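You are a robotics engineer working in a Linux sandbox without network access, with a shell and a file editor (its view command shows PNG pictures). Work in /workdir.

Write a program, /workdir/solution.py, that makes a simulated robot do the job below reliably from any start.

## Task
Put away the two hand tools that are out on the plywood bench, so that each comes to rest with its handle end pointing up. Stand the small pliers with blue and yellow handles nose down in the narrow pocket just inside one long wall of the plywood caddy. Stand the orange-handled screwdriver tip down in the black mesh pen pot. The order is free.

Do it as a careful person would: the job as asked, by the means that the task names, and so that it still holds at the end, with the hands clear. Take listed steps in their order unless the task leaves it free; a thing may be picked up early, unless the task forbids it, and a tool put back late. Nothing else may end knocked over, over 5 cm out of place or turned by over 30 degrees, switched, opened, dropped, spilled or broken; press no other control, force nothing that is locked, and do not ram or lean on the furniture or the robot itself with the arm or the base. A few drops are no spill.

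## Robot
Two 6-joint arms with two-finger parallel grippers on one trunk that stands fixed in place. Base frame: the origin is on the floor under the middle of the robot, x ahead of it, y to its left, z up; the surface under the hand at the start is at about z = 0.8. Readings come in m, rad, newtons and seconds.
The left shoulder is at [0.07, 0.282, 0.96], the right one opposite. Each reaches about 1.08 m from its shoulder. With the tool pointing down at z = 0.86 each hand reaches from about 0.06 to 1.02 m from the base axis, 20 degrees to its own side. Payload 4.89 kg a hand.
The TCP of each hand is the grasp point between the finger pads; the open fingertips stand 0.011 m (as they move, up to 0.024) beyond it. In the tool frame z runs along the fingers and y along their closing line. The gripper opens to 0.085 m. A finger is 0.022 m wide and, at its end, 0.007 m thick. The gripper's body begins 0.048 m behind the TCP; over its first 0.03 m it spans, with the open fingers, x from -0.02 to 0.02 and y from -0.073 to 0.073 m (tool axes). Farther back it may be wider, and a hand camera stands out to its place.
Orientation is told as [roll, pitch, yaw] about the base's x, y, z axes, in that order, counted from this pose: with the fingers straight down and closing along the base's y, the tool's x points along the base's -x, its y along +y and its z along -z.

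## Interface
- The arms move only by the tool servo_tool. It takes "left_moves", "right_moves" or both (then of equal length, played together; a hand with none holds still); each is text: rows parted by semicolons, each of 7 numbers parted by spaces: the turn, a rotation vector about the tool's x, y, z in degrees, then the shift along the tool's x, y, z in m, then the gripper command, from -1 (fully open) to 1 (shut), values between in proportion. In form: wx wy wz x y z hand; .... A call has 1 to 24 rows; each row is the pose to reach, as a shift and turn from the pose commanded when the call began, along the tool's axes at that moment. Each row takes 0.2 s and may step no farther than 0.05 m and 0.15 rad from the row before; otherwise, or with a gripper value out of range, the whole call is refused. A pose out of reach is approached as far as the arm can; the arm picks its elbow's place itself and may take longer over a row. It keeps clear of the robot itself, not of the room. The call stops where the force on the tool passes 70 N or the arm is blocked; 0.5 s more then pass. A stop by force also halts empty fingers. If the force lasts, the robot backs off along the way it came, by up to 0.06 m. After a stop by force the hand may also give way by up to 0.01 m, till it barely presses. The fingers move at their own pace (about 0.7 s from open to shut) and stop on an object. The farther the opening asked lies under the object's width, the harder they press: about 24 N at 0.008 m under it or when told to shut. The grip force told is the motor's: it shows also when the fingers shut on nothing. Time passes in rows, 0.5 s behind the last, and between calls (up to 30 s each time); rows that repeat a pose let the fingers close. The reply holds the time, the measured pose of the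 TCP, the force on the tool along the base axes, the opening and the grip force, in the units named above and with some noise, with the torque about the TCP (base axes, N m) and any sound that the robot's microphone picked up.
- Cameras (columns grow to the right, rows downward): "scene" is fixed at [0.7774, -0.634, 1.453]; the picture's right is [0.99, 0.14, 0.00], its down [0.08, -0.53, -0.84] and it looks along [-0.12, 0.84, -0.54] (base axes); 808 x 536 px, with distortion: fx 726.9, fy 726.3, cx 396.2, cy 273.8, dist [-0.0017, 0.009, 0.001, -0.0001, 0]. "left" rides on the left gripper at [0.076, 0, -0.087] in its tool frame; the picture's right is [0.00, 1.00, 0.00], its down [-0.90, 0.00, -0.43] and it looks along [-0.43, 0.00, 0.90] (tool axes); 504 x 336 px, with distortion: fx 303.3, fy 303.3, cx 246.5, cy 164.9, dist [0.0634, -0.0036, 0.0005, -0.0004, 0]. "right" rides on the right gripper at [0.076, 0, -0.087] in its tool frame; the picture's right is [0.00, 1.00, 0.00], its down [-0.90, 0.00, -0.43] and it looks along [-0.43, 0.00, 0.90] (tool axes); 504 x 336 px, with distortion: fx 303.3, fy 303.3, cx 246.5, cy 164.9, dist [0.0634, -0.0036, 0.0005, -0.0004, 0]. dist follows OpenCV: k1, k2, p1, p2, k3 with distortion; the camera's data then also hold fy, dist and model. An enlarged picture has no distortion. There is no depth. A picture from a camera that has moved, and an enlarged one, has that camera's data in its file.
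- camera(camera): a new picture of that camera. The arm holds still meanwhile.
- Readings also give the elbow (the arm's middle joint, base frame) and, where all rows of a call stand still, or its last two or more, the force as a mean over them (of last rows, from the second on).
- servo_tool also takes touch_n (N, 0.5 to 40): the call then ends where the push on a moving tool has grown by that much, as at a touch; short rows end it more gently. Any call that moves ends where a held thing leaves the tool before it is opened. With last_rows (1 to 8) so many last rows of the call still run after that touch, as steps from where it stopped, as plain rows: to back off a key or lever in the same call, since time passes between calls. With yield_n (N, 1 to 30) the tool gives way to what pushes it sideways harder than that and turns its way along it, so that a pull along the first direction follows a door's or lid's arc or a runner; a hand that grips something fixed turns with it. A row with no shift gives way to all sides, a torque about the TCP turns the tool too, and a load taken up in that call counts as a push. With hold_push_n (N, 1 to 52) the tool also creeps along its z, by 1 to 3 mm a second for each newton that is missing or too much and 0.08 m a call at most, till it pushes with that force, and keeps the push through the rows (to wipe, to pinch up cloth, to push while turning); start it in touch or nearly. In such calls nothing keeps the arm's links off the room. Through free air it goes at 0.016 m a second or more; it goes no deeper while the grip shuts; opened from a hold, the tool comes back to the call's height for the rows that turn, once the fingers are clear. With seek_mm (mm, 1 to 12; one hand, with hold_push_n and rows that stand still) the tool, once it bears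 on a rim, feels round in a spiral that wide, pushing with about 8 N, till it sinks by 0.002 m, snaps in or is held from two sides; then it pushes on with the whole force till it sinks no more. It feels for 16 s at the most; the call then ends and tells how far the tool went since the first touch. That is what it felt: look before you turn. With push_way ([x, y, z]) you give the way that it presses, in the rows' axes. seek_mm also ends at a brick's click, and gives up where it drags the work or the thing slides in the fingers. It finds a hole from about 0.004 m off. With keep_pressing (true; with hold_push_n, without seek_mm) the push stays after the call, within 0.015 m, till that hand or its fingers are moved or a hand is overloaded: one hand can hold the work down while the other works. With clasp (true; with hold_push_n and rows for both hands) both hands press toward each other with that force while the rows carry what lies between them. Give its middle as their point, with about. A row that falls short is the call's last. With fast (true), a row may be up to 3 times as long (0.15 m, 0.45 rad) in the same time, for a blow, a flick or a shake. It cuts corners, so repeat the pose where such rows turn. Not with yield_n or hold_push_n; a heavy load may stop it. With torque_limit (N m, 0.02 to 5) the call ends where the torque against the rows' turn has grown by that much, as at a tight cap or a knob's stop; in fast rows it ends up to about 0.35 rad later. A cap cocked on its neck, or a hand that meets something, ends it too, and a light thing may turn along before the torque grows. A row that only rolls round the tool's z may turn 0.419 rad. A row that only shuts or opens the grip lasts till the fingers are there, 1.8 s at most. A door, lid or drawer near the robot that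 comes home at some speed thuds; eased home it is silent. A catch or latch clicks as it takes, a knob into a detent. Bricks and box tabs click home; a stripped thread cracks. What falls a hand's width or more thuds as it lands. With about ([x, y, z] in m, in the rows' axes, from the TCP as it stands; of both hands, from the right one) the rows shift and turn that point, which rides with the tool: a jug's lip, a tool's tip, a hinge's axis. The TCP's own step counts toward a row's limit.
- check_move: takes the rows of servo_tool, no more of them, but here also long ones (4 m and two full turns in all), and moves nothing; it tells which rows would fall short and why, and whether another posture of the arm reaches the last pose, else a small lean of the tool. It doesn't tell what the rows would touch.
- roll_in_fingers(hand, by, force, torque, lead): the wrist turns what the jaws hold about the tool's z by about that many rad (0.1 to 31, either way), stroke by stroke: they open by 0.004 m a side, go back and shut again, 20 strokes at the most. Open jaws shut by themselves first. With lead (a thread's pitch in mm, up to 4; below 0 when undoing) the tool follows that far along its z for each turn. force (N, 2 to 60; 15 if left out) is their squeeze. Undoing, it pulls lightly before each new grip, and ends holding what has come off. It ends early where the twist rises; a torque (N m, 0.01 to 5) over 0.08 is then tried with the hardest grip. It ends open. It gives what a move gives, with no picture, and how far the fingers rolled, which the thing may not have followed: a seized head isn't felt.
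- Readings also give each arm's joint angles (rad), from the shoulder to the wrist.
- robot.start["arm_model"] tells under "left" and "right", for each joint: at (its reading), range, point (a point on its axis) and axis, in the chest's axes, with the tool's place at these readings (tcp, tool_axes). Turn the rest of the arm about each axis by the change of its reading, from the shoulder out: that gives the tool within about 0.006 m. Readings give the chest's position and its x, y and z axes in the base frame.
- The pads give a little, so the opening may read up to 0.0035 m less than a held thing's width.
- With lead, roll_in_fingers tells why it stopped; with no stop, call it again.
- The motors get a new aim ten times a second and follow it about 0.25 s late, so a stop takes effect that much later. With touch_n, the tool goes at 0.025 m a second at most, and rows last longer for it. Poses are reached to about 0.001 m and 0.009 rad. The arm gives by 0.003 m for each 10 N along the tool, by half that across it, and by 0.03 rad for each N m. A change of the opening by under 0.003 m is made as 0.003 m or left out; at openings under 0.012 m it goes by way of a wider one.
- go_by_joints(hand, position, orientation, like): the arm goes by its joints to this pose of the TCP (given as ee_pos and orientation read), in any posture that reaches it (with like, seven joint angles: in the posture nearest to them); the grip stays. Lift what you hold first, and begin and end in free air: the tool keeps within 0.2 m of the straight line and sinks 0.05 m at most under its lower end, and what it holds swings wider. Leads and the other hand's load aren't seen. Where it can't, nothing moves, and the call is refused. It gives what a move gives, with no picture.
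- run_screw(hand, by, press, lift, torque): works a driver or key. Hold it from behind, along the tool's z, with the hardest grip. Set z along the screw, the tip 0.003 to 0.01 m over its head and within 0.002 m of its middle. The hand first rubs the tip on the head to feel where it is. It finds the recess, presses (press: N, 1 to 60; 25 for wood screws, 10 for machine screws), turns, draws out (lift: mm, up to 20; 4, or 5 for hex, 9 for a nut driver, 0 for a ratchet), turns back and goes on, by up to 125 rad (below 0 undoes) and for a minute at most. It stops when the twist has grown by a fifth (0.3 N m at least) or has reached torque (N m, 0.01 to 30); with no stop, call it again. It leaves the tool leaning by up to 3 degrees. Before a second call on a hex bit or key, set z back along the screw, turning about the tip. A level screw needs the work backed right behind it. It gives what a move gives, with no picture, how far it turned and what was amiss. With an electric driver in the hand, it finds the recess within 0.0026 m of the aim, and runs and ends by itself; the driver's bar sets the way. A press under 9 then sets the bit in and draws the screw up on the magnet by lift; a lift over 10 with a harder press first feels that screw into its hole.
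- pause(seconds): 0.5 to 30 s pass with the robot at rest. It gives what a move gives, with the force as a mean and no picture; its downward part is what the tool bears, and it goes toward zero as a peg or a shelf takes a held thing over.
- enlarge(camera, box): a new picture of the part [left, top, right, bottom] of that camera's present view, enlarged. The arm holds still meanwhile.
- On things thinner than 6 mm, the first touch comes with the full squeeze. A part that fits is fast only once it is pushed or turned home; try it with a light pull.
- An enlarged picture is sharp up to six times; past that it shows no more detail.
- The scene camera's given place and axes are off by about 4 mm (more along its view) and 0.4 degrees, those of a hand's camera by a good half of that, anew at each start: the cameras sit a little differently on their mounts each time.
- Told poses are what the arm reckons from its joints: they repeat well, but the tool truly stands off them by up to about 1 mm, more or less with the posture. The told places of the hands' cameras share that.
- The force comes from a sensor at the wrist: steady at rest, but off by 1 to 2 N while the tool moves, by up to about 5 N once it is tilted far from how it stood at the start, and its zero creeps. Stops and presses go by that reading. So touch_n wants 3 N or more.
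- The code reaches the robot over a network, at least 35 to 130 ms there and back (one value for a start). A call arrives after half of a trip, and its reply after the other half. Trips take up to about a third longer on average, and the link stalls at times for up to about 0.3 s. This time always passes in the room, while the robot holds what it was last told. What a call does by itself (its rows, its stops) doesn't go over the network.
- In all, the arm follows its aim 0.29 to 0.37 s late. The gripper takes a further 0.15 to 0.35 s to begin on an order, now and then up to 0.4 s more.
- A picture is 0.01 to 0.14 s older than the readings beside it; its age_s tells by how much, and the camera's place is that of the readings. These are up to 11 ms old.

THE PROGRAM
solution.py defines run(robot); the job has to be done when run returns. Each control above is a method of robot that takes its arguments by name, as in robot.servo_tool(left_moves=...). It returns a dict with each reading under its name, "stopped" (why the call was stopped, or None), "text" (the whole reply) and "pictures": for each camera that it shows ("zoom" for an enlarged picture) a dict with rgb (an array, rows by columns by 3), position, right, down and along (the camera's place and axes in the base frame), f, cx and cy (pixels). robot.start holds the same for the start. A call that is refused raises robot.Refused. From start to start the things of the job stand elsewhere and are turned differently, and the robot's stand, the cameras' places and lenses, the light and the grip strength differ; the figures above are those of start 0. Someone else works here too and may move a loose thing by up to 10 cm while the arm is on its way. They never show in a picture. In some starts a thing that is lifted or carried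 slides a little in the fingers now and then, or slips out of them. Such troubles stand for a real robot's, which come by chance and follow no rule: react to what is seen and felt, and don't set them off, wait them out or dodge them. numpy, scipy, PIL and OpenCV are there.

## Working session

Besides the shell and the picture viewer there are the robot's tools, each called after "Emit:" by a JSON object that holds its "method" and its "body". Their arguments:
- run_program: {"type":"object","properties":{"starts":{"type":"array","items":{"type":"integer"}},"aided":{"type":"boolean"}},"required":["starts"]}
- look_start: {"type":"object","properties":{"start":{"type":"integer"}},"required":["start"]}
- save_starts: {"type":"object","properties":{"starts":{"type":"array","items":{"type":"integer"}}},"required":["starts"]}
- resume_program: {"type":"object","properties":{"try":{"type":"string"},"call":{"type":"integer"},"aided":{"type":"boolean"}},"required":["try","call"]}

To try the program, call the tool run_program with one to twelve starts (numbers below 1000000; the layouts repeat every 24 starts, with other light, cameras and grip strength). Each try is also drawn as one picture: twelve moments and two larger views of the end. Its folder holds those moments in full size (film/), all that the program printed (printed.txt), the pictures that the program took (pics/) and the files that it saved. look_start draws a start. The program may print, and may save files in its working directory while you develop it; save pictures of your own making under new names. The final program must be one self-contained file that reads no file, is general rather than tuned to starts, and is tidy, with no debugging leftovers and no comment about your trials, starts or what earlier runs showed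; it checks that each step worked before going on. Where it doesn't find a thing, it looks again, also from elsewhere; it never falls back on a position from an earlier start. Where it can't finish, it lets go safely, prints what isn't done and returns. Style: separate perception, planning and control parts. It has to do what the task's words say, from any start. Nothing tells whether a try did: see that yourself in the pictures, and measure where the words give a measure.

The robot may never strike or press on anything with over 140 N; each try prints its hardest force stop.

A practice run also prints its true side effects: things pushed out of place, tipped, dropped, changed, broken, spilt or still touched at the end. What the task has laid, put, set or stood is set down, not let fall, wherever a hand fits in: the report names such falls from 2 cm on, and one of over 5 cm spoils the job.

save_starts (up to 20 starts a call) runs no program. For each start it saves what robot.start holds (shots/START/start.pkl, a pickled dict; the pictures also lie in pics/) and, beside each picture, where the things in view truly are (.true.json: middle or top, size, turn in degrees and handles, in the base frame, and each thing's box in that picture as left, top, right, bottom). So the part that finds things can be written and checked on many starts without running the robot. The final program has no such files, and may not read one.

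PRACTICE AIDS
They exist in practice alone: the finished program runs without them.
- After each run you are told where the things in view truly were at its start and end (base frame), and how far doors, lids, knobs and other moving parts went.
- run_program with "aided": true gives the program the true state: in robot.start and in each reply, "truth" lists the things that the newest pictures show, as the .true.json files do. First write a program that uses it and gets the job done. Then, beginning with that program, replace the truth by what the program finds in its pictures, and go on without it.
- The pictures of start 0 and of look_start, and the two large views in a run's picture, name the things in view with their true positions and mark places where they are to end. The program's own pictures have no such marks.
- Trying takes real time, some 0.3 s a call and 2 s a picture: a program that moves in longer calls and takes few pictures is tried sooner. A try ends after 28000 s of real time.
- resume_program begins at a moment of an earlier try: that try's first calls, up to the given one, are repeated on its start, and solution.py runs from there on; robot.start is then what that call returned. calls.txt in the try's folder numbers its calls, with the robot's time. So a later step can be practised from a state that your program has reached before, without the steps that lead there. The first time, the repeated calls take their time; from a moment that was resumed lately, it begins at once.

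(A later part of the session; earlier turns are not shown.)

Emit:
{"method": "run_program", "body": {"starts": [24,25,27,28,29,31,33,35,39,43,45,46], "aided": true}}

```text
start 24: the program ran to its end; ended at 86 s after 82 calls; force stops 0; side effects: none; picture: runs/007_start24/film.png
truly, at the start (base frame, m): small pliers middle [0.79, 0.05, 0.856], turned -95.0 degrees; front pocket of the caddy top [0.967, 0.068, 0.804], turned -90.0 degrees; cross screwdriver middle [0.616, 0.2, 0.815], turned -178.0 degrees; pen pot middle [0.866, -0.002, 0.849], turned -77.0 degrees; laptop lid middle [0.604, -0.286, 0.813], turned to -0.0 degrees (shut 0.0, open 125.0); laptop middle [0.604, -0.286, 0.805], turned -90.0 degrees; sponge middle [0.71, 0.33, 0.816]; pliers handle middle [0.792, 0.072, 0.872], turned to 0.0 degrees (shut 0.0, open 28.0)
truly, at the end (base frame, m): small pliers middle [0.967, 0.062, 0.861], turned -90.0 degrees; front pocket of the caddy top [0.967, 0.068, 0.804], turned -90.0 degrees; cross screwdriver middle [0.895, -0.015, 0.904], turned 149.0 degrees; pen pot middle [0.865, -0.002, 0.849], turned -76.0 degrees; laptop lid middle [0.604, -0.286, 0.813], turned to -0.0 degrees (shut 0.0, open 125.0); laptop middle [0.604, -0.286, 0.805], turned -90.0 degrees
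truly, parts that move: laptop lid turns from 0 (shut) to 125 (open) degrees: -0 at the start, -0 to -0 on the way, -0 at the end; pliers handle turns from 0 (shut) to 28 (open) degrees: 0 at the start, 0 to 0 on the way, 0 at the end

start 25: the program ran to its end; ended at 6 s after 4 calls; force stops 0; side effects: none; picture: runs/007_start25/film.png
truly, at the start (base frame, m): small pliers middle [0.853, -0.092, 0.856], turned -11.0 degrees; front pocket of the caddy top [1.017, 0.068, 0.804], turned -90.0 degrees; cross screwdriver middle [0.904, 0.272, 0.815], turned -93.0 degrees; pen pot middle [0.752, -0.015, 0.849], turned 33.0 degrees; laptop lid middle [0.654, -0.286, 0.813], turned to -0.0 degrees (shut 0.0, open 125.0); laptop middle [0.654, -0.286, 0.805], turned -90.0 degrees; pliers handle middle [0.831, -0.088, 0.872], turned to 0.0 degrees (shut 0.0, open 28.0); sponge middle [0.76, 0.33, 0.816]
truly, at the end (base frame, m): small pliers middle [0.853, -0.092, 0.856], turned -11.0 degrees; front pocket of the caddy top [1.017, 0.068, 0.804], turned -90.0 degrees; cross screwdriver middle [0.904, 0.272, 0.815], turned -93.0 degrees; pen pot middle [0.752, -0.015, 0.849], turned 33.0 degrees
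truly, parts that move: laptop lid turns from 0 (shut) to 125 (open) degrees: -0 at the start, -0 to -0 on the way, -0 at the end; pliers handle turns from 0 (shut) to 28 (open) degrees: 0 at the start, 0 to 0 on the way, 0 at the end
Traceback (most recent call last):
  File "solution.py", line 667, in run
    try: _run(robot)
         ~~~~^^^^^^^
  File "solution.py", line 628, in run
    goto(h,shift(0.07*Z)@pre if space(h).clearance((shift(0.07*Z)@pre)[None],0.07)[0]>0 else pre);b.snap('hover',h,pts(tool,P[tool]),P[tool])
    ~~~~^^^^^^^^^^^^^^^^^^^^^^^^^^^^^^^^^^^^^^^^^^^^^^^^^^^^^^^^^^^^^^^^^^^^^^^^^^^^^^^^^^^^^^^^^
  File "solution.py", line 615, in goto
    return b.follow(h,path)
           ~~~~~~~~^^^^^^^^
  File "solution.py", line 583, in follow
    d,a=gap_between(path[:-1],path[1:]);L=np.r_[0,np.cumsum(np.maximum(d/step,a/tn)+1e-6)]
                    ~~~~^^^^^
TypeError: 'NoneType' object is not subscriptable

start 27: the program ran to its end; ended at 95 s after 84 calls; force stops 0; side effects: none; picture: runs/007_start27/film.png
truly, at the start (base frame, m): small pliers middle [0.52, -0.036, 0.856], turned 57.0 degrees; front pocket of the caddy top [0.917, 0.068, 0.804], turned -90.0 degrees; cross screwdriver middle [0.779, 0.221, 0.815], turned -10.0 degrees; pen pot middle [0.607, 0.049, 0.849], turned -157.0 degrees; pliers handle middle [0.508, -0.055, 0.872], turned to 0.0 degrees (shut 0.0, open 28.0); laptop lid middle [0.554, -0.287, 0.813], turned to -0.0 degrees (shut 0.0, open 125.0); laptop middle [0.554, -0.287, 0.805], turned -90.0 degrees; sponge middle [0.66, 0.33, 0.816]
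truly, at the end (base frame, m): small pliers middle [0.917, 0.079, 0.86], turned 91.0 degrees; front pocket of the caddy top [0.917, 0.068, 0.804], turned -90.0 degrees; cross screwdriver middle [0.624, 0.076, 0.904], turned -117.0 degrees; pen pot middle [0.607, 0.048, 0.849], turned -157.0 degrees; laptop lid middle [0.554, -0.287, 0.813], turned to -0.0 degrees (shut 0.0, open 125.0); laptop middle [0.554, -0.287, 0.805], turned -90.0 degrees
truly, parts that move: pliers handle turns from 0 (shut) to 28 (open) degrees: 0 at the start, 0 to 0 on the way, 0 at the end; laptop lid turns from 0 (shut) to 125 (open) degrees: -0 at the start, -0 to -0 on the way, -0 at the end

start 28: the program ran to its end; ended at 44 s after 43 calls; force stops 0; side effects: none; picture: runs/007_start28/film.png
truly, at the start (base frame, m): small pliers middle [0.457, 0.075, 0.856], turned 153.0 degrees; front pocket of the caddy top [0.917, 0.018, 0.804], turned -90.0 degrees; cross screwdriver middle [0.823, 0.035, 0.815], turned 81.0 degrees; pen pot middle [0.728, -0.112, 0.849], turned 100.0 degrees; pliers handle middle [0.477, 0.065, 0.872], turned to 0.0 degrees (shut 0.0, open 28.0); sponge middle [0.66, 0.28, 0.816]; full white filament spool middle [0.92, 0.37, 1.273], turned -90.0 degrees
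truly, at the end (base frame, m): small pliers middle [0.917, 0.012, 0.861], turned -90.0 degrees; front pocket of the caddy top [0.917, 0.018, 0.804], turned -90.0 degrees; cross screwdriver middle [0.823, 0.035, 0.815], turned 81.0 degrees; pen pot middle [0.728, -0.112, 0.849], turned 100.0 degrees; laptop lid middle [0.554, -0.336, 0.813], turned to -0.0 degrees (shut 0.0, open 125.0); laptop middle [0.554, -0.336, 0.805], turned -90.0 degrees
truly, parts that move: pliers handle turns from 0 (shut) to 28 (open) degrees: 0 at the start, 0 to 0 on the way, 0 at the end; laptop lid turns from 0 (shut) to 125 (open) degrees: -0 at the start, -0 to -0 on the way, -0 at the end
Traceback (most recent call last):
  File "solution.py", line 667, in run
    try: _run(robot)
         ~~~~^^^^^^^
  File "solution.py", line 628, in run
    goto(h,shift(0.07*Z)@pre if space(h).clearance((shift(0.07*Z)@pre)[None],0.07)[0]>0 else pre);b.snap('hover',h,pts(tool,P[tool]),P[tool])
    ~~~~^^^^^^^^^^^^^^^^^^^^^^^^^^^^^^^^^^^^^^^^^^^^^^^^^^^^^^^^^^^^^^^^^^^^^^^^^^^^^^^^^^^^^^^^^
  File "solution.py", line 615, in goto
    return b.follow(h,path)
           ~~~~~~~~^^^^^^^^
  File "solution.py", line 583, in follow
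    d,a=gap_between(path[:-1],path[1:]);L=np.r_[0,np.cumsum(np.maximum(d/step,a/tn)+1e-6)]
                    ~~~~^^^^^
TypeError: 'NoneType' object is not subscriptable

start 29: the program ran to its end; ended at 84 s after 82 calls; force stops 0; side effects: none; picture: runs/007_start29/film.png
truly, at the start (base frame, m): small pliers middle [0.679, -0.187, 0.856], turned -57.0 degrees; front pocket of the caddy top [1.017, -0.032, 0.804], turned -90.0 degrees; cross screwdriver middle [0.826, -0.01, 0.815], turned 145.0 degrees; pen pot middle [0.914, -0.151, 0.849], turned -73.0 degrees; laptop lid middle [0.654, -0.387, 0.813], turned to -0.0 degrees (shut 0.0, open 125.0); laptop middle [0.654, -0.387, 0.805], turned -90.0 degrees; pliers handle middle [0.667, -0.168, 0.872], turned to 0.0 degrees (shut 0.0, open 28.0)
truly, at the end (base frame, m): small pliers middle [1.017, -0.038, 0.861], turned -95.0 degrees; front pocket of the caddy top [1.017, -0.032, 0.804], turned -90.0 degrees; cross screwdriver middle [0.94, -0.17, 0.904], turned 149.0 degrees; pen pot middle [0.913, -0.151, 0.849], turned -73.0 degrees
truly, parts that move: laptop lid turns from 0 (shut) to 125 (open) degrees: -0 at the start, -0 to -0 on the way, -0 at the end; pliers handle turns from 0 (shut) to 28 (open) degrees: 0 at the start, 0 to 0 on the way, 0 at the end

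start 31: the program ran to its end; ended at 97 s after 91 calls; force stops 0; side effects: none; picture: runs/007_start31/film.png
truly, at the start (base frame, m): small pliers middle [0.645, -0.101, 0.856], turned -138.0 degrees; front pocket of the caddy top [0.967, -0.032, 0.804], turned -90.0 degrees; cross screwdriver middle [0.648, -0.038, 0.815], turned 3.0 degrees; pen pot middle [0.81, -0.201, 0.849], turned -109.0 degrees; laptop lid middle [0.604, -0.386, 0.813], turned to -0.0 degrees (shut 0.0, open 125.0); laptop middle [0.604, -0.386, 0.805], turned -90.0 degrees; pliers handle middle [0.662, -0.086, 0.872], turned to 0.0 degrees (shut 0.0, open 28.0)
truly, at the end (base frame, m): small pliers middle [0.964, -0.038, 0.861], turned -98.0 degrees; front pocket of the caddy top [0.966, -0.032, 0.804], turned -90.0 degrees; cross screwdriver middle [0.831, -0.226, 0.904], turned 125.0 degrees; pen pot middle [0.81, -0.2, 0.849], turned -109.0 degrees; laptop lid middle [0.604, -0.386, 0.813], turned to -0.0 degrees (shut 0.0, open 125.0); laptop middle [0.604, -0.386, 0.805], turned -90.0 degrees
truly, parts that move: laptop lid turns from 0 (shut) to 125 (open) degrees: -0 at the start, -0 to -0 on the way, -0 at the end; pliers handle turns from 0 (shut) to 28 (open) degrees: 0 at the start, 0 to 0 on the way, 0 at the end

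start 33: the program ran to its end; ended at 95 s after 83 calls; force stops 0; side effects: none; picture: runs/007_start33/film.png
truly, at the start (base frame, m): small pliers middle [0.561, 0.011, 0.856], turned -100.0 degrees; front pocket of the caddy top [0.917, 0.018, 0.804], turned -90.0 degrees; cross screwdriver middle [0.782, 0.087, 0.815], turned -78.0 degrees; pen pot middle [0.528, -0.072, 0.849], turned -169.0 degrees; pliers handle middle [0.565, 0.033, 0.872], turned to 0.0 degrees (shut 0.0, open 28.0); sponge middle [0.66, 0.28, 0.816]; laptop lid middle [0.554, -0.337, 0.813], turned to -0.0 degrees (shut 0.0, open 125.0); laptop middle [0.554, -0.337, 0.805], turned -90.0 degrees
truly, at the end (base frame, m): small pliers middle [0.918, 0.012, 0.861], turned -91.0 degrees; front pocket of the caddy top [0.917, 0.018, 0.804], turned -90.0 degrees; cross screwdriver middle [0.558, -0.079, 0.905], turned 168.0 degrees; pen pot middle [0.528, -0.072, 0.849], turned -168.0 degrees; laptop lid middle [0.554, -0.337, 0.813], turned to -0.0 degrees (shut 0.0, open 125.0); laptop middle [0.554, -0.337, 0.805], turned -90.0 degrees
truly, parts that move: pliers handle turns from 0 (shut) to 28 (open) degrees: 0 at the start, 0 to 0 on the way, 0 at the end; laptop lid turns from 0 (shut) to 125 (open) degrees: -0 at the start, -0 to -0 on the way, -0 at the end

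start 35: the program ran to its end; ended at 38 s after 42 calls; force stops 0; side effects: none; picture: runs/007_start35/film.png
truly, at the start (base frame, m): small pliers middle [0.604, -0.15, 0.856], turned -150.0 degrees; front pocket of the caddy top [0.967, 0.018, 0.804], turned -90.0 degrees; cross screwdriver middle [0.823, 0.102, 0.815], turned 163.0 degrees; pen pot middle [0.626, -0.003, 0.849], turned -96.0 degrees; pliers handle middle [0.624, -0.138, 0.872], turned to 0.0 degrees (shut 0.0, open 28.0); laptop lid middle [0.604, -0.337, 0.813], turned to -0.0 degrees (shut 0.0, open 125.0); laptop middle [0.604, -0.337, 0.805], turned -90.0 degrees; sponge middle [0.71, 0.28, 0.816]; full white filament spool middle [0.97, 0.37, 1.273], turned -90.0 degrees
truly, at the end (base frame, m): small pliers middle [0.968, 0.011, 0.861], turned -85.0 degrees; front pocket of the caddy top [0.967, 0.018, 0.804], turned -90.0 degrees; cross screwdriver middle [0.823, 0.102, 0.815], turned 163.0 degrees; pen pot middle [0.626, -0.003, 0.849], turned -96.0 degrees; laptop lid middle [0.604, -0.337, 0.813], turned to -0.0 degrees (shut 0.0, open 125.0); laptop middle [0.604, -0.337, 0.805], turned -90.0 degrees
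truly, parts that move: pliers handle turns from 0 (shut) to 28 (open) degrees: 0 at the start, 0 to 0.6 on the way, 0.6 at the end; laptop lid turns from 0 (shut) to 125 (open) degrees: -0 at the start, -0 to -0 on the way, -0 at the end
Traceback (most recent call last):
  File "solution.py", line 667, in run
    try: _run(robot)
         ~~~~^^^^^^^
  File "solution.py", line 628, in run
    goto(h,shift(0.07*Z)@pre if space(h).clearance((shift(0.07*Z)@pre)[None],0.07)[0]>0 else pre);b.snap('hover',h,pts(tool,P[tool]),P[tool])
    ~~~~^^^^^^^^^^^^^^^^^^^^^^^^^^^^^^^^^^^^^^^^^^^^^^^^^^^^^^^^^^^^^^^^^^^^^^^^^^^^^^^^^^^^^^^^^
  File "solution.py", line 615, in goto
    return b.follow(h,path)
           ~~~~~~~~^^^^^^^^
  File "solution.py", line 583, in follow
    d,a=gap_between(path[:-1],path[1:]);L=np.r_[0,np.cumsum(np.maximum(d/step,a/tn)+1e-6)]
                    ~~~~^^^^^
TypeError: 'NoneType' object is not subscriptable

start 39: the program ran to its end; ended at 24 s after 30 calls; force stops 0; side effects: none; picture: runs/007_start39/film.png
truly, at the start (base frame, m): small pliers middle [0.374, 0.041, 0.856], turned 35.0 degrees; front pocket of the caddy top [0.917, 0.018, 0.804], turned -90.0 degrees; cross screwdriver middle [0.796, 0.201, 0.815], turned 80.0 degrees; pen pot middle [0.829, -0.01, 0.849], turned 7.0 degrees; pliers handle middle [0.356, 0.028, 0.872], turned to 0.0 degrees (shut 0.0, open 28.0); sponge middle [0.66, 0.28, 0.816]; full white filament spool middle [0.92, 0.37, 1.273], turned -90.0 degrees; laptop lid middle [0.554, -0.336, 0.813], turned to -0.0 degrees (shut 0.0, open 125.0); laptop middle [0.554, -0.336, 0.805], turned -90.0 degrees
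truly, at the end (base frame, m): small pliers middle [0.37, 0.07, 0.806], turned -64.0 degrees; front pocket of the caddy top [0.917, 0.018, 0.804], turned -90.0 degrees; cross screwdriver middle [0.796, 0.201, 0.815], turned 80.0 degrees; pen pot middle [0.829, -0.01, 0.849], turned 7.0 degrees; laptop lid middle [0.554, -0.336, 0.813], turned to -0.0 degrees (shut 0.0, open 125.0); laptop middle [0.554, -0.336, 0.805], turned -90.0 degrees
truly, parts that move: pliers handle turns from 0 (shut) to 28 (open) degrees: 0 at the start, 0 to 2.8 on the way, 0 at the end; laptop lid turns from 0 (shut) to 125 (open) degrees: -0 at the start, -0 to -0 on the way, -0 at the end
Traceback (most recent call last):
  File "solution.py", line 667, in run
    try: _run(robot)
         ~~~~^^^^^^^
  File "solution.py", line 661, in run
    b.show(*names)
    ~~~~~~^^^^^^^^
  File "solution.py", line 605, in show
    for n in names: print('   truth',{k:v for k,v in s.T[n].items() if k in('name','centre','yaw','tilt','foot_top_z','now','pivot','axis','handles')})
                                                     ~~~^^^
KeyError: 'coiled usb lead'

start 43: the program ran to its end; ended at 99 s after 89 calls; force stops 0; side effects: none; picture: runs/007_start43/film.png
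truly, at the start (base frame, m): small pliers middle [0.676, 0.033, 0.856], turned 45.0 degrees; front pocket of the caddy top [0.967, 0.068, 0.804], turned -90.0 degrees; cross screwdriver middle [0.744, 0.1, 0.815], turned -98.0 degrees; pen pot middle [0.894, 0.15, 0.849], turned -95.0 degrees; laptop lid middle [0.604, -0.287, 0.813], turned to -0.0 degrees (shut 0.0, open 125.0); pliers handle middle [0.661, 0.017, 0.872], turned to 0.0 degrees (shut 0.0, open 28.0); laptop middle [0.604, -0.287, 0.805], turned -90.0 degrees
truly, at the end (base frame, m): small pliers middle [0.966, 0.079, 0.86], turned 90.0 degrees; front pocket of the caddy top [0.967, 0.068, 0.804], turned -90.0 degrees; cross screwdriver middle [0.926, 0.145, 0.904], turned 162.0 degrees; pen pot middle [0.893, 0.15, 0.849], turned -95.0 degrees; laptop lid middle [0.604, -0.287, 0.813], turned to -0.0 degrees (shut 0.0, open 125.0); laptop middle [0.604, -0.287, 0.805], turned -90.0 degrees
truly, parts that move: laptop lid turns from 0 (shut) to 125 (open) degrees: -0 at the start, -0 to -0 on the way, -0 at the end; pliers handle turns from 0 (shut) to 28 (open) degrees: 0 at the start, 0 to 0 on the way, 0 at the end

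start 45: the program ran to its end; ended at 86 s after 73 calls; force stops 0; side effects: none; picture: runs/007_start45/film.png
truly, at the start (base frame, m): small pliers middle [0.618, 0.075, 0.856], turned -128.0 degrees; front pocket of the caddy top [1.017, 0.068, 0.804], turned -90.0 degrees; cross screwdriver middle [0.896, 0.191, 0.815], turned -45.0 degrees; pen pot middle [0.819, -0.052, 0.849], turned -15.0 degrees; pliers handle middle [0.631, 0.093, 0.872], turned to 0.0 degrees (shut 0.0, open 28.0); laptop lid middle [0.654, -0.287, 0.813], turned to -0.0 degrees (shut 0.0, open 125.0); laptop middle [0.654, -0.287, 0.805], turned -90.0 degrees; sponge middle [0.76, 0.33, 0.816]
truly, at the end (base frame, m): small pliers middle [1.017, 0.062, 0.861], turned -87.0 degrees; front pocket of the caddy top [1.017, 0.068, 0.804], turned -90.0 degrees; cross screwdriver middle [0.82, 0.168, 0.815], turned -54.0 degrees; pen pot middle [0.819, -0.052, 0.849], turned -15.0 degrees
truly, parts that move: pliers handle turns from 0 (shut) to 28 (open) degrees: 0 at the start, 0 to 0 on the way, 0 at the end; laptop lid turns from 0 (shut) to 125 (open) degrees: -0 at the start, -0 to -0 on the way, -0 at the end

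start 46: the program ran to its end; ended at 93 s after 83 calls; force stops 0; side effects: none; picture: runs/007_start46/film.png
truly, at the start (base frame, m): small pliers middle [0.7, 0.043, 0.856], turned -178.0 degrees; front pocket of the caddy top [0.967, 0.068, 0.804], turned -90.0 degrees; cross screwdriver middle [0.762, 0.082, 0.815], turned -90.0 degrees; pen pot middle [0.838, 0.107, 0.849], turned -97.0 degrees; laptop lid middle [0.604, -0.287, 0.813], turned to -0.0 degrees (shut 0.0, open 125.0); laptop middle [0.604, -0.287, 0.805], turned -90.0 degrees; sponge middle [0.71, 0.33, 0.816]; pliers handle middle [0.722, 0.043, 0.872], turned to 0.0 degrees (shut 0.0, open 28.0)
truly, at the end (base frame, m): small pliers middle [0.967, 0.061, 0.861], turned -90.0 degrees; front pocket of the caddy top [0.967, 0.068, 0.804], turned -90.0 degrees; cross screwdriver middle [0.869, 0.101, 0.904], turned 163.0 degrees; pen pot middle [0.837, 0.107, 0.849], turned -97.0 degrees; laptop lid middle [0.604, -0.287, 0.813], turned to -0.0 degrees (shut 0.0, open 125.0); laptop middle [0.604, -0.287, 0.805], turned -90.0 degrees
truly, parts that move: laptop lid turns from 0 (shut) to 125 (open) degrees: -0 at the start, -0 to -0 on the way, -0 at the end; pliers handle turns from 0 (shut) to 28 (open) degrees: 0 at the start, 0 to 0 on the way, 0 at the end
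```

```bash
cd /workdir && ls && ls src dev runs && cat src/a_geometry.py
```

```text
dev
pics
runs
shots
solution.py
src
start0
dev:
aided1.py
base.py
ex1.py
ex2.py
load.py
m1.png
m2.png
mont.py
rect.py
snaps.py
t_dbg.py
t_kin.py
t_plan.py
truth.py

runs:
002_start1
004_start2
005_start4
006_start2
007_start24
007_start25
007_start27
007_start28
007_start29
007_start31
007_start33
007_start35
007_start39
007_start43
007_start45
007_start46

src:
a_geometry.py
c_planning.py
"""Put the pliers into the caddy's narrow pocket and the screwdriver into the pen pot.

The file has four parts: shared geometry and the things' shapes, perception, planning and control.
Poses are 4 x 4 matrices in the base frame; lengths are in m and angles in rad.
"""
import itertools
from dataclasses import dataclass, field

import cv2
import numpy as np
from scipy import ndimage
from scipy.spatial import cKDTree
from scipy.spatial.transform import Rotation

# ======================================================================================
# Geometry and shapes
# ======================================================================================

X, Y, Z = np.eye(3)
DEG = np.pi / 180
BENCH_Z = 0.8
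HANDS = ("left", "right")
TOOL_DOWN = np.diag([-1.0, 1.0, -1.0])


def unit(v):
    v = np.asarray(v, float)
    return v / np.maximum(np.linalg.norm(v, axis=-1, keepdims=True), 1e-12)


def dot(a, b):
    return np.sum(a * b, axis=-1)


def make_pose(rotation=np.eye(3), place=np.zeros(3)):
    rotation, place = np.asarray(rotation, float), np.asarray(place, float)
    pose = np.zeros(np.broadcast_shapes(rotation.shape[:-2], place.shape[:-1]) + (4, 4))
    pose[..., :3, :3], pose[..., :3, 3], pose[..., 3, 3] = rotation, place, 1
    return pose


def rotation_of(vector):
    vector = np.asarray(vector, float)
    return Rotation.from_rotvec(vector.reshape(-1, 3)).as_matrix().reshape(vector.shape + (3,))


def rotation_vector(pose):
    return Rotation.from_matrix(pose[..., :3, :3]).as_rotvec()


def shift(vector):
    return make_pose(place=vector)


def turn(axis, angle):
    return make_pose(rotation_of(np.asarray(angle, float)[..., None] * axis))


def inverse(pose):
    return np.linalg.inv(pose)


def transform(pose, points):
    """Points (M, 3) under one pose or under a stack of poses."""
    return points @ np.swapaxes(pose[..., :3, :3], -1, -2) + pose[..., None, :3, 3]


def gap_between(a, b):
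    """Distance and angle between two poses."""
    step = inverse(a) @ b
    return np.linalg.norm(step[..., :3, 3], axis=-1), np.linalg.norm(rotation_vector(step), axis=-1)


def signed_angle(a, b, axis):
    return np.arctan2(dot(np.cross(a, b), axis), dot(a, b) - dot(a, axis) * dot(b, axis))


def along(points, spacing):
    """Rows spread along a polyline whose first three columns are places."""
    points = np.asarray(points, float)
    length = np.r_[0, np.cumsum(np.linalg.norm(np.diff(points[:, :3], axis=0), axis=1))]
    stops = np.linspace(0, length[-1], max(2, int(np.ceil(length[-1] / spacing)) + 1))
    return np.stack([np.interp(stops, length, column) for column in points.T], axis=1)


def circle(radius, z, count):
    angle = np.arange(count) * 2 * np.pi / count
    return np.c_[radius * np.cos(angle), radius * np.sin(angle), np.full(count, z)]


def lattice(*axes):
    return np.stack(np.meshgrid(*axes, indexing="ij"), axis=-1).reshape(-1, len(axes))


# A tool's frame has its origin at the working end and z toward the handle end; the pliers open
# along y. Tools are made of round parts: (colour, rows of x, y, z, radius).
PLIERS_PARTS = [("dark", [(0, 0, 0.002, 0.0035), (0, 0, 0.036, 0.0055)])] + [
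    part for s in (-1, 1) for part in (
        ("dark", [(0, s * 0.0042, 0.0425, 0.003), (0, s * 0.0092, 0.0515, 0.003)]),
        ("yellow", [(0, s * 0.0105, 0.0525, 0.006), (0, s * 0.0158, 0.0665, 0.006),
                    (0, s * 0.0178, 0.078, 0.006), (0, s * 0.0179, 0.0905, 0.006)]),
        ("blue", [(0, s * 0.0178, 0.0905, 0.0058), (0, s * 0.0155, 0.1125, 0.0057)]))]
SCREWDRIVER_PARTS = [
    ("dark", [(0, 0, 0.002, 0.0027), (0, 0, 0.014, 0.0027)]),
    ("steel", [(0, 0, 0.014, 0.003), (0, 0, 0.098, 0.003)]),
    ("orange", [(0, 0, 0.100, 0.0115), (0, 0, 0.106, 0.0132), (0, 0, 0.122, 0.0124)]),
    ("dark", [(0, 0, 0.123, 0.0127), (0, 0, 0.148, 0.0158), (0, 0, 0.186, 0.0163)]),
    ("orange", [(0, 0, 0.187, 0.0163), (0, 0, 0.196, 0.0143), (0, 0, 0.201, 0.009)])]

# The pot's origin is the middle of its foot.
POT_RADIUS, POT_INNER_RADIUS, POT_HEIGHT, POT_FLOOR = 0.040, 0.037, 0.098, 0.006

# The caddy's origin is on the bench under the middle of the narrow pocket, with x toward the far
# long wall. A coiled lead stands on edge in the slot beside the pocket.
CADDY_HEIGHT, CADDY_FLOOR, CADDY_PLY = 0.066, 0.004, 0.0036
CADDY_X, CADDY_Y = (-0.0116, 0.1254), (-0.118, 0.182)
POCKET_HALF = (0.008, 0.025)
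CADDY_DIVIDERS_Y = (-0.0485, -0.0268, 0.0268)
LEAD_CENTRE, LEAD_RADIUS, LEAD_THICKNESS = (0.056, -0.038, 0.066), 0.0555, 0.012


HAND_CAMERA = make_pose(np.c_[Y, unit([-0.9026, 0, -0.4304]), unit([-0.4304, 0, 0.9026])], [0.076, 0, -0.087])


def spheres_of(parts, spacing=0.004):
    """Rows of x, y, z, radius that fill round parts."""
    return np.vstack([along(rows, spacing) for _, rows in parts])


def with_radius(points, radius):
    return np.c_[points, np.full(len(points), radius)]


def pot_spheres():
    wall = [circle(POT_RADIUS - 0.002, z, 48) for z in np.linspace(0.002, POT_HEIGHT - 0.002, 20)]
    return with_radius(np.vstack(wall), 0.002)


def caddy_spheres():
    (front, back), (right, left) = CADDY_X, CADDY_Y
    outline = along([(front, right, 0), (front, left, 0), (back, left, 0), (back, right, 0), (front, right, 0)], 0.004)
    walls = [outline + z * Z for z in np.linspace(0, CADDY_HEIGHT, 12)]
    lid = lattice(np.arange(front, back, 0.005), np.arange(right, left, 0.005), [CADDY_HEIGHT])
    return with_radius(np.vstack(walls + [lid]), 0.0)


def lead_spheres():
    return with_radius(circle(LEAD_RADIUS, 0, 90)[:, [0, 2, 1]] + LEAD_CENTRE, LEAD_THICKNESS / 2)


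def moved_spheres(pose, spheres):
    return np.c_[transform(pose, spheres[:, :3]), spheres[:, 3]]


def read_pose(readings, hand):
    rotation = Rotation.from_euler("xyz", readings[hand + "_orientation"]).as_matrix() @ TOOL_DOWN
    return make_pose(rotation, readings[hand + "_ee_pos"])


@dataclass(eq=False)
class Thing:
    name: str
    spheres: np.ndarray


@dataclass(eq=False)
class Tool(Thing):
    home: Thing
    length: float
    width: float        # across the place where it is gripped
    lying: np.ndarray   # its pose flat on the bench: working end at the origin, x downward


def lying_pose(height, slope):
    return shift(height * Z) @ turn(Y, np.pi / 2 - slope)


POT = Thing("pen pot", pot_spheres())
CADDY = Thing("caddy", np.vstack([caddy_spheres(), lead_spheres()]))
PLIERS = Tool("pliers", spheres_of(PLIERS_PARTS), CADDY, 0.113, 0.0478, lying_pose(0.0045, 1 * DEG))
SCREWDRIVER = Tool("screwdriver", spheres_of(SCREWDRIVER_PARTS), POT, 0.204, 0.032, lying_pose(0.0155, 0))
TOOLS = (PLIERS, SCREWDRIVER)
```

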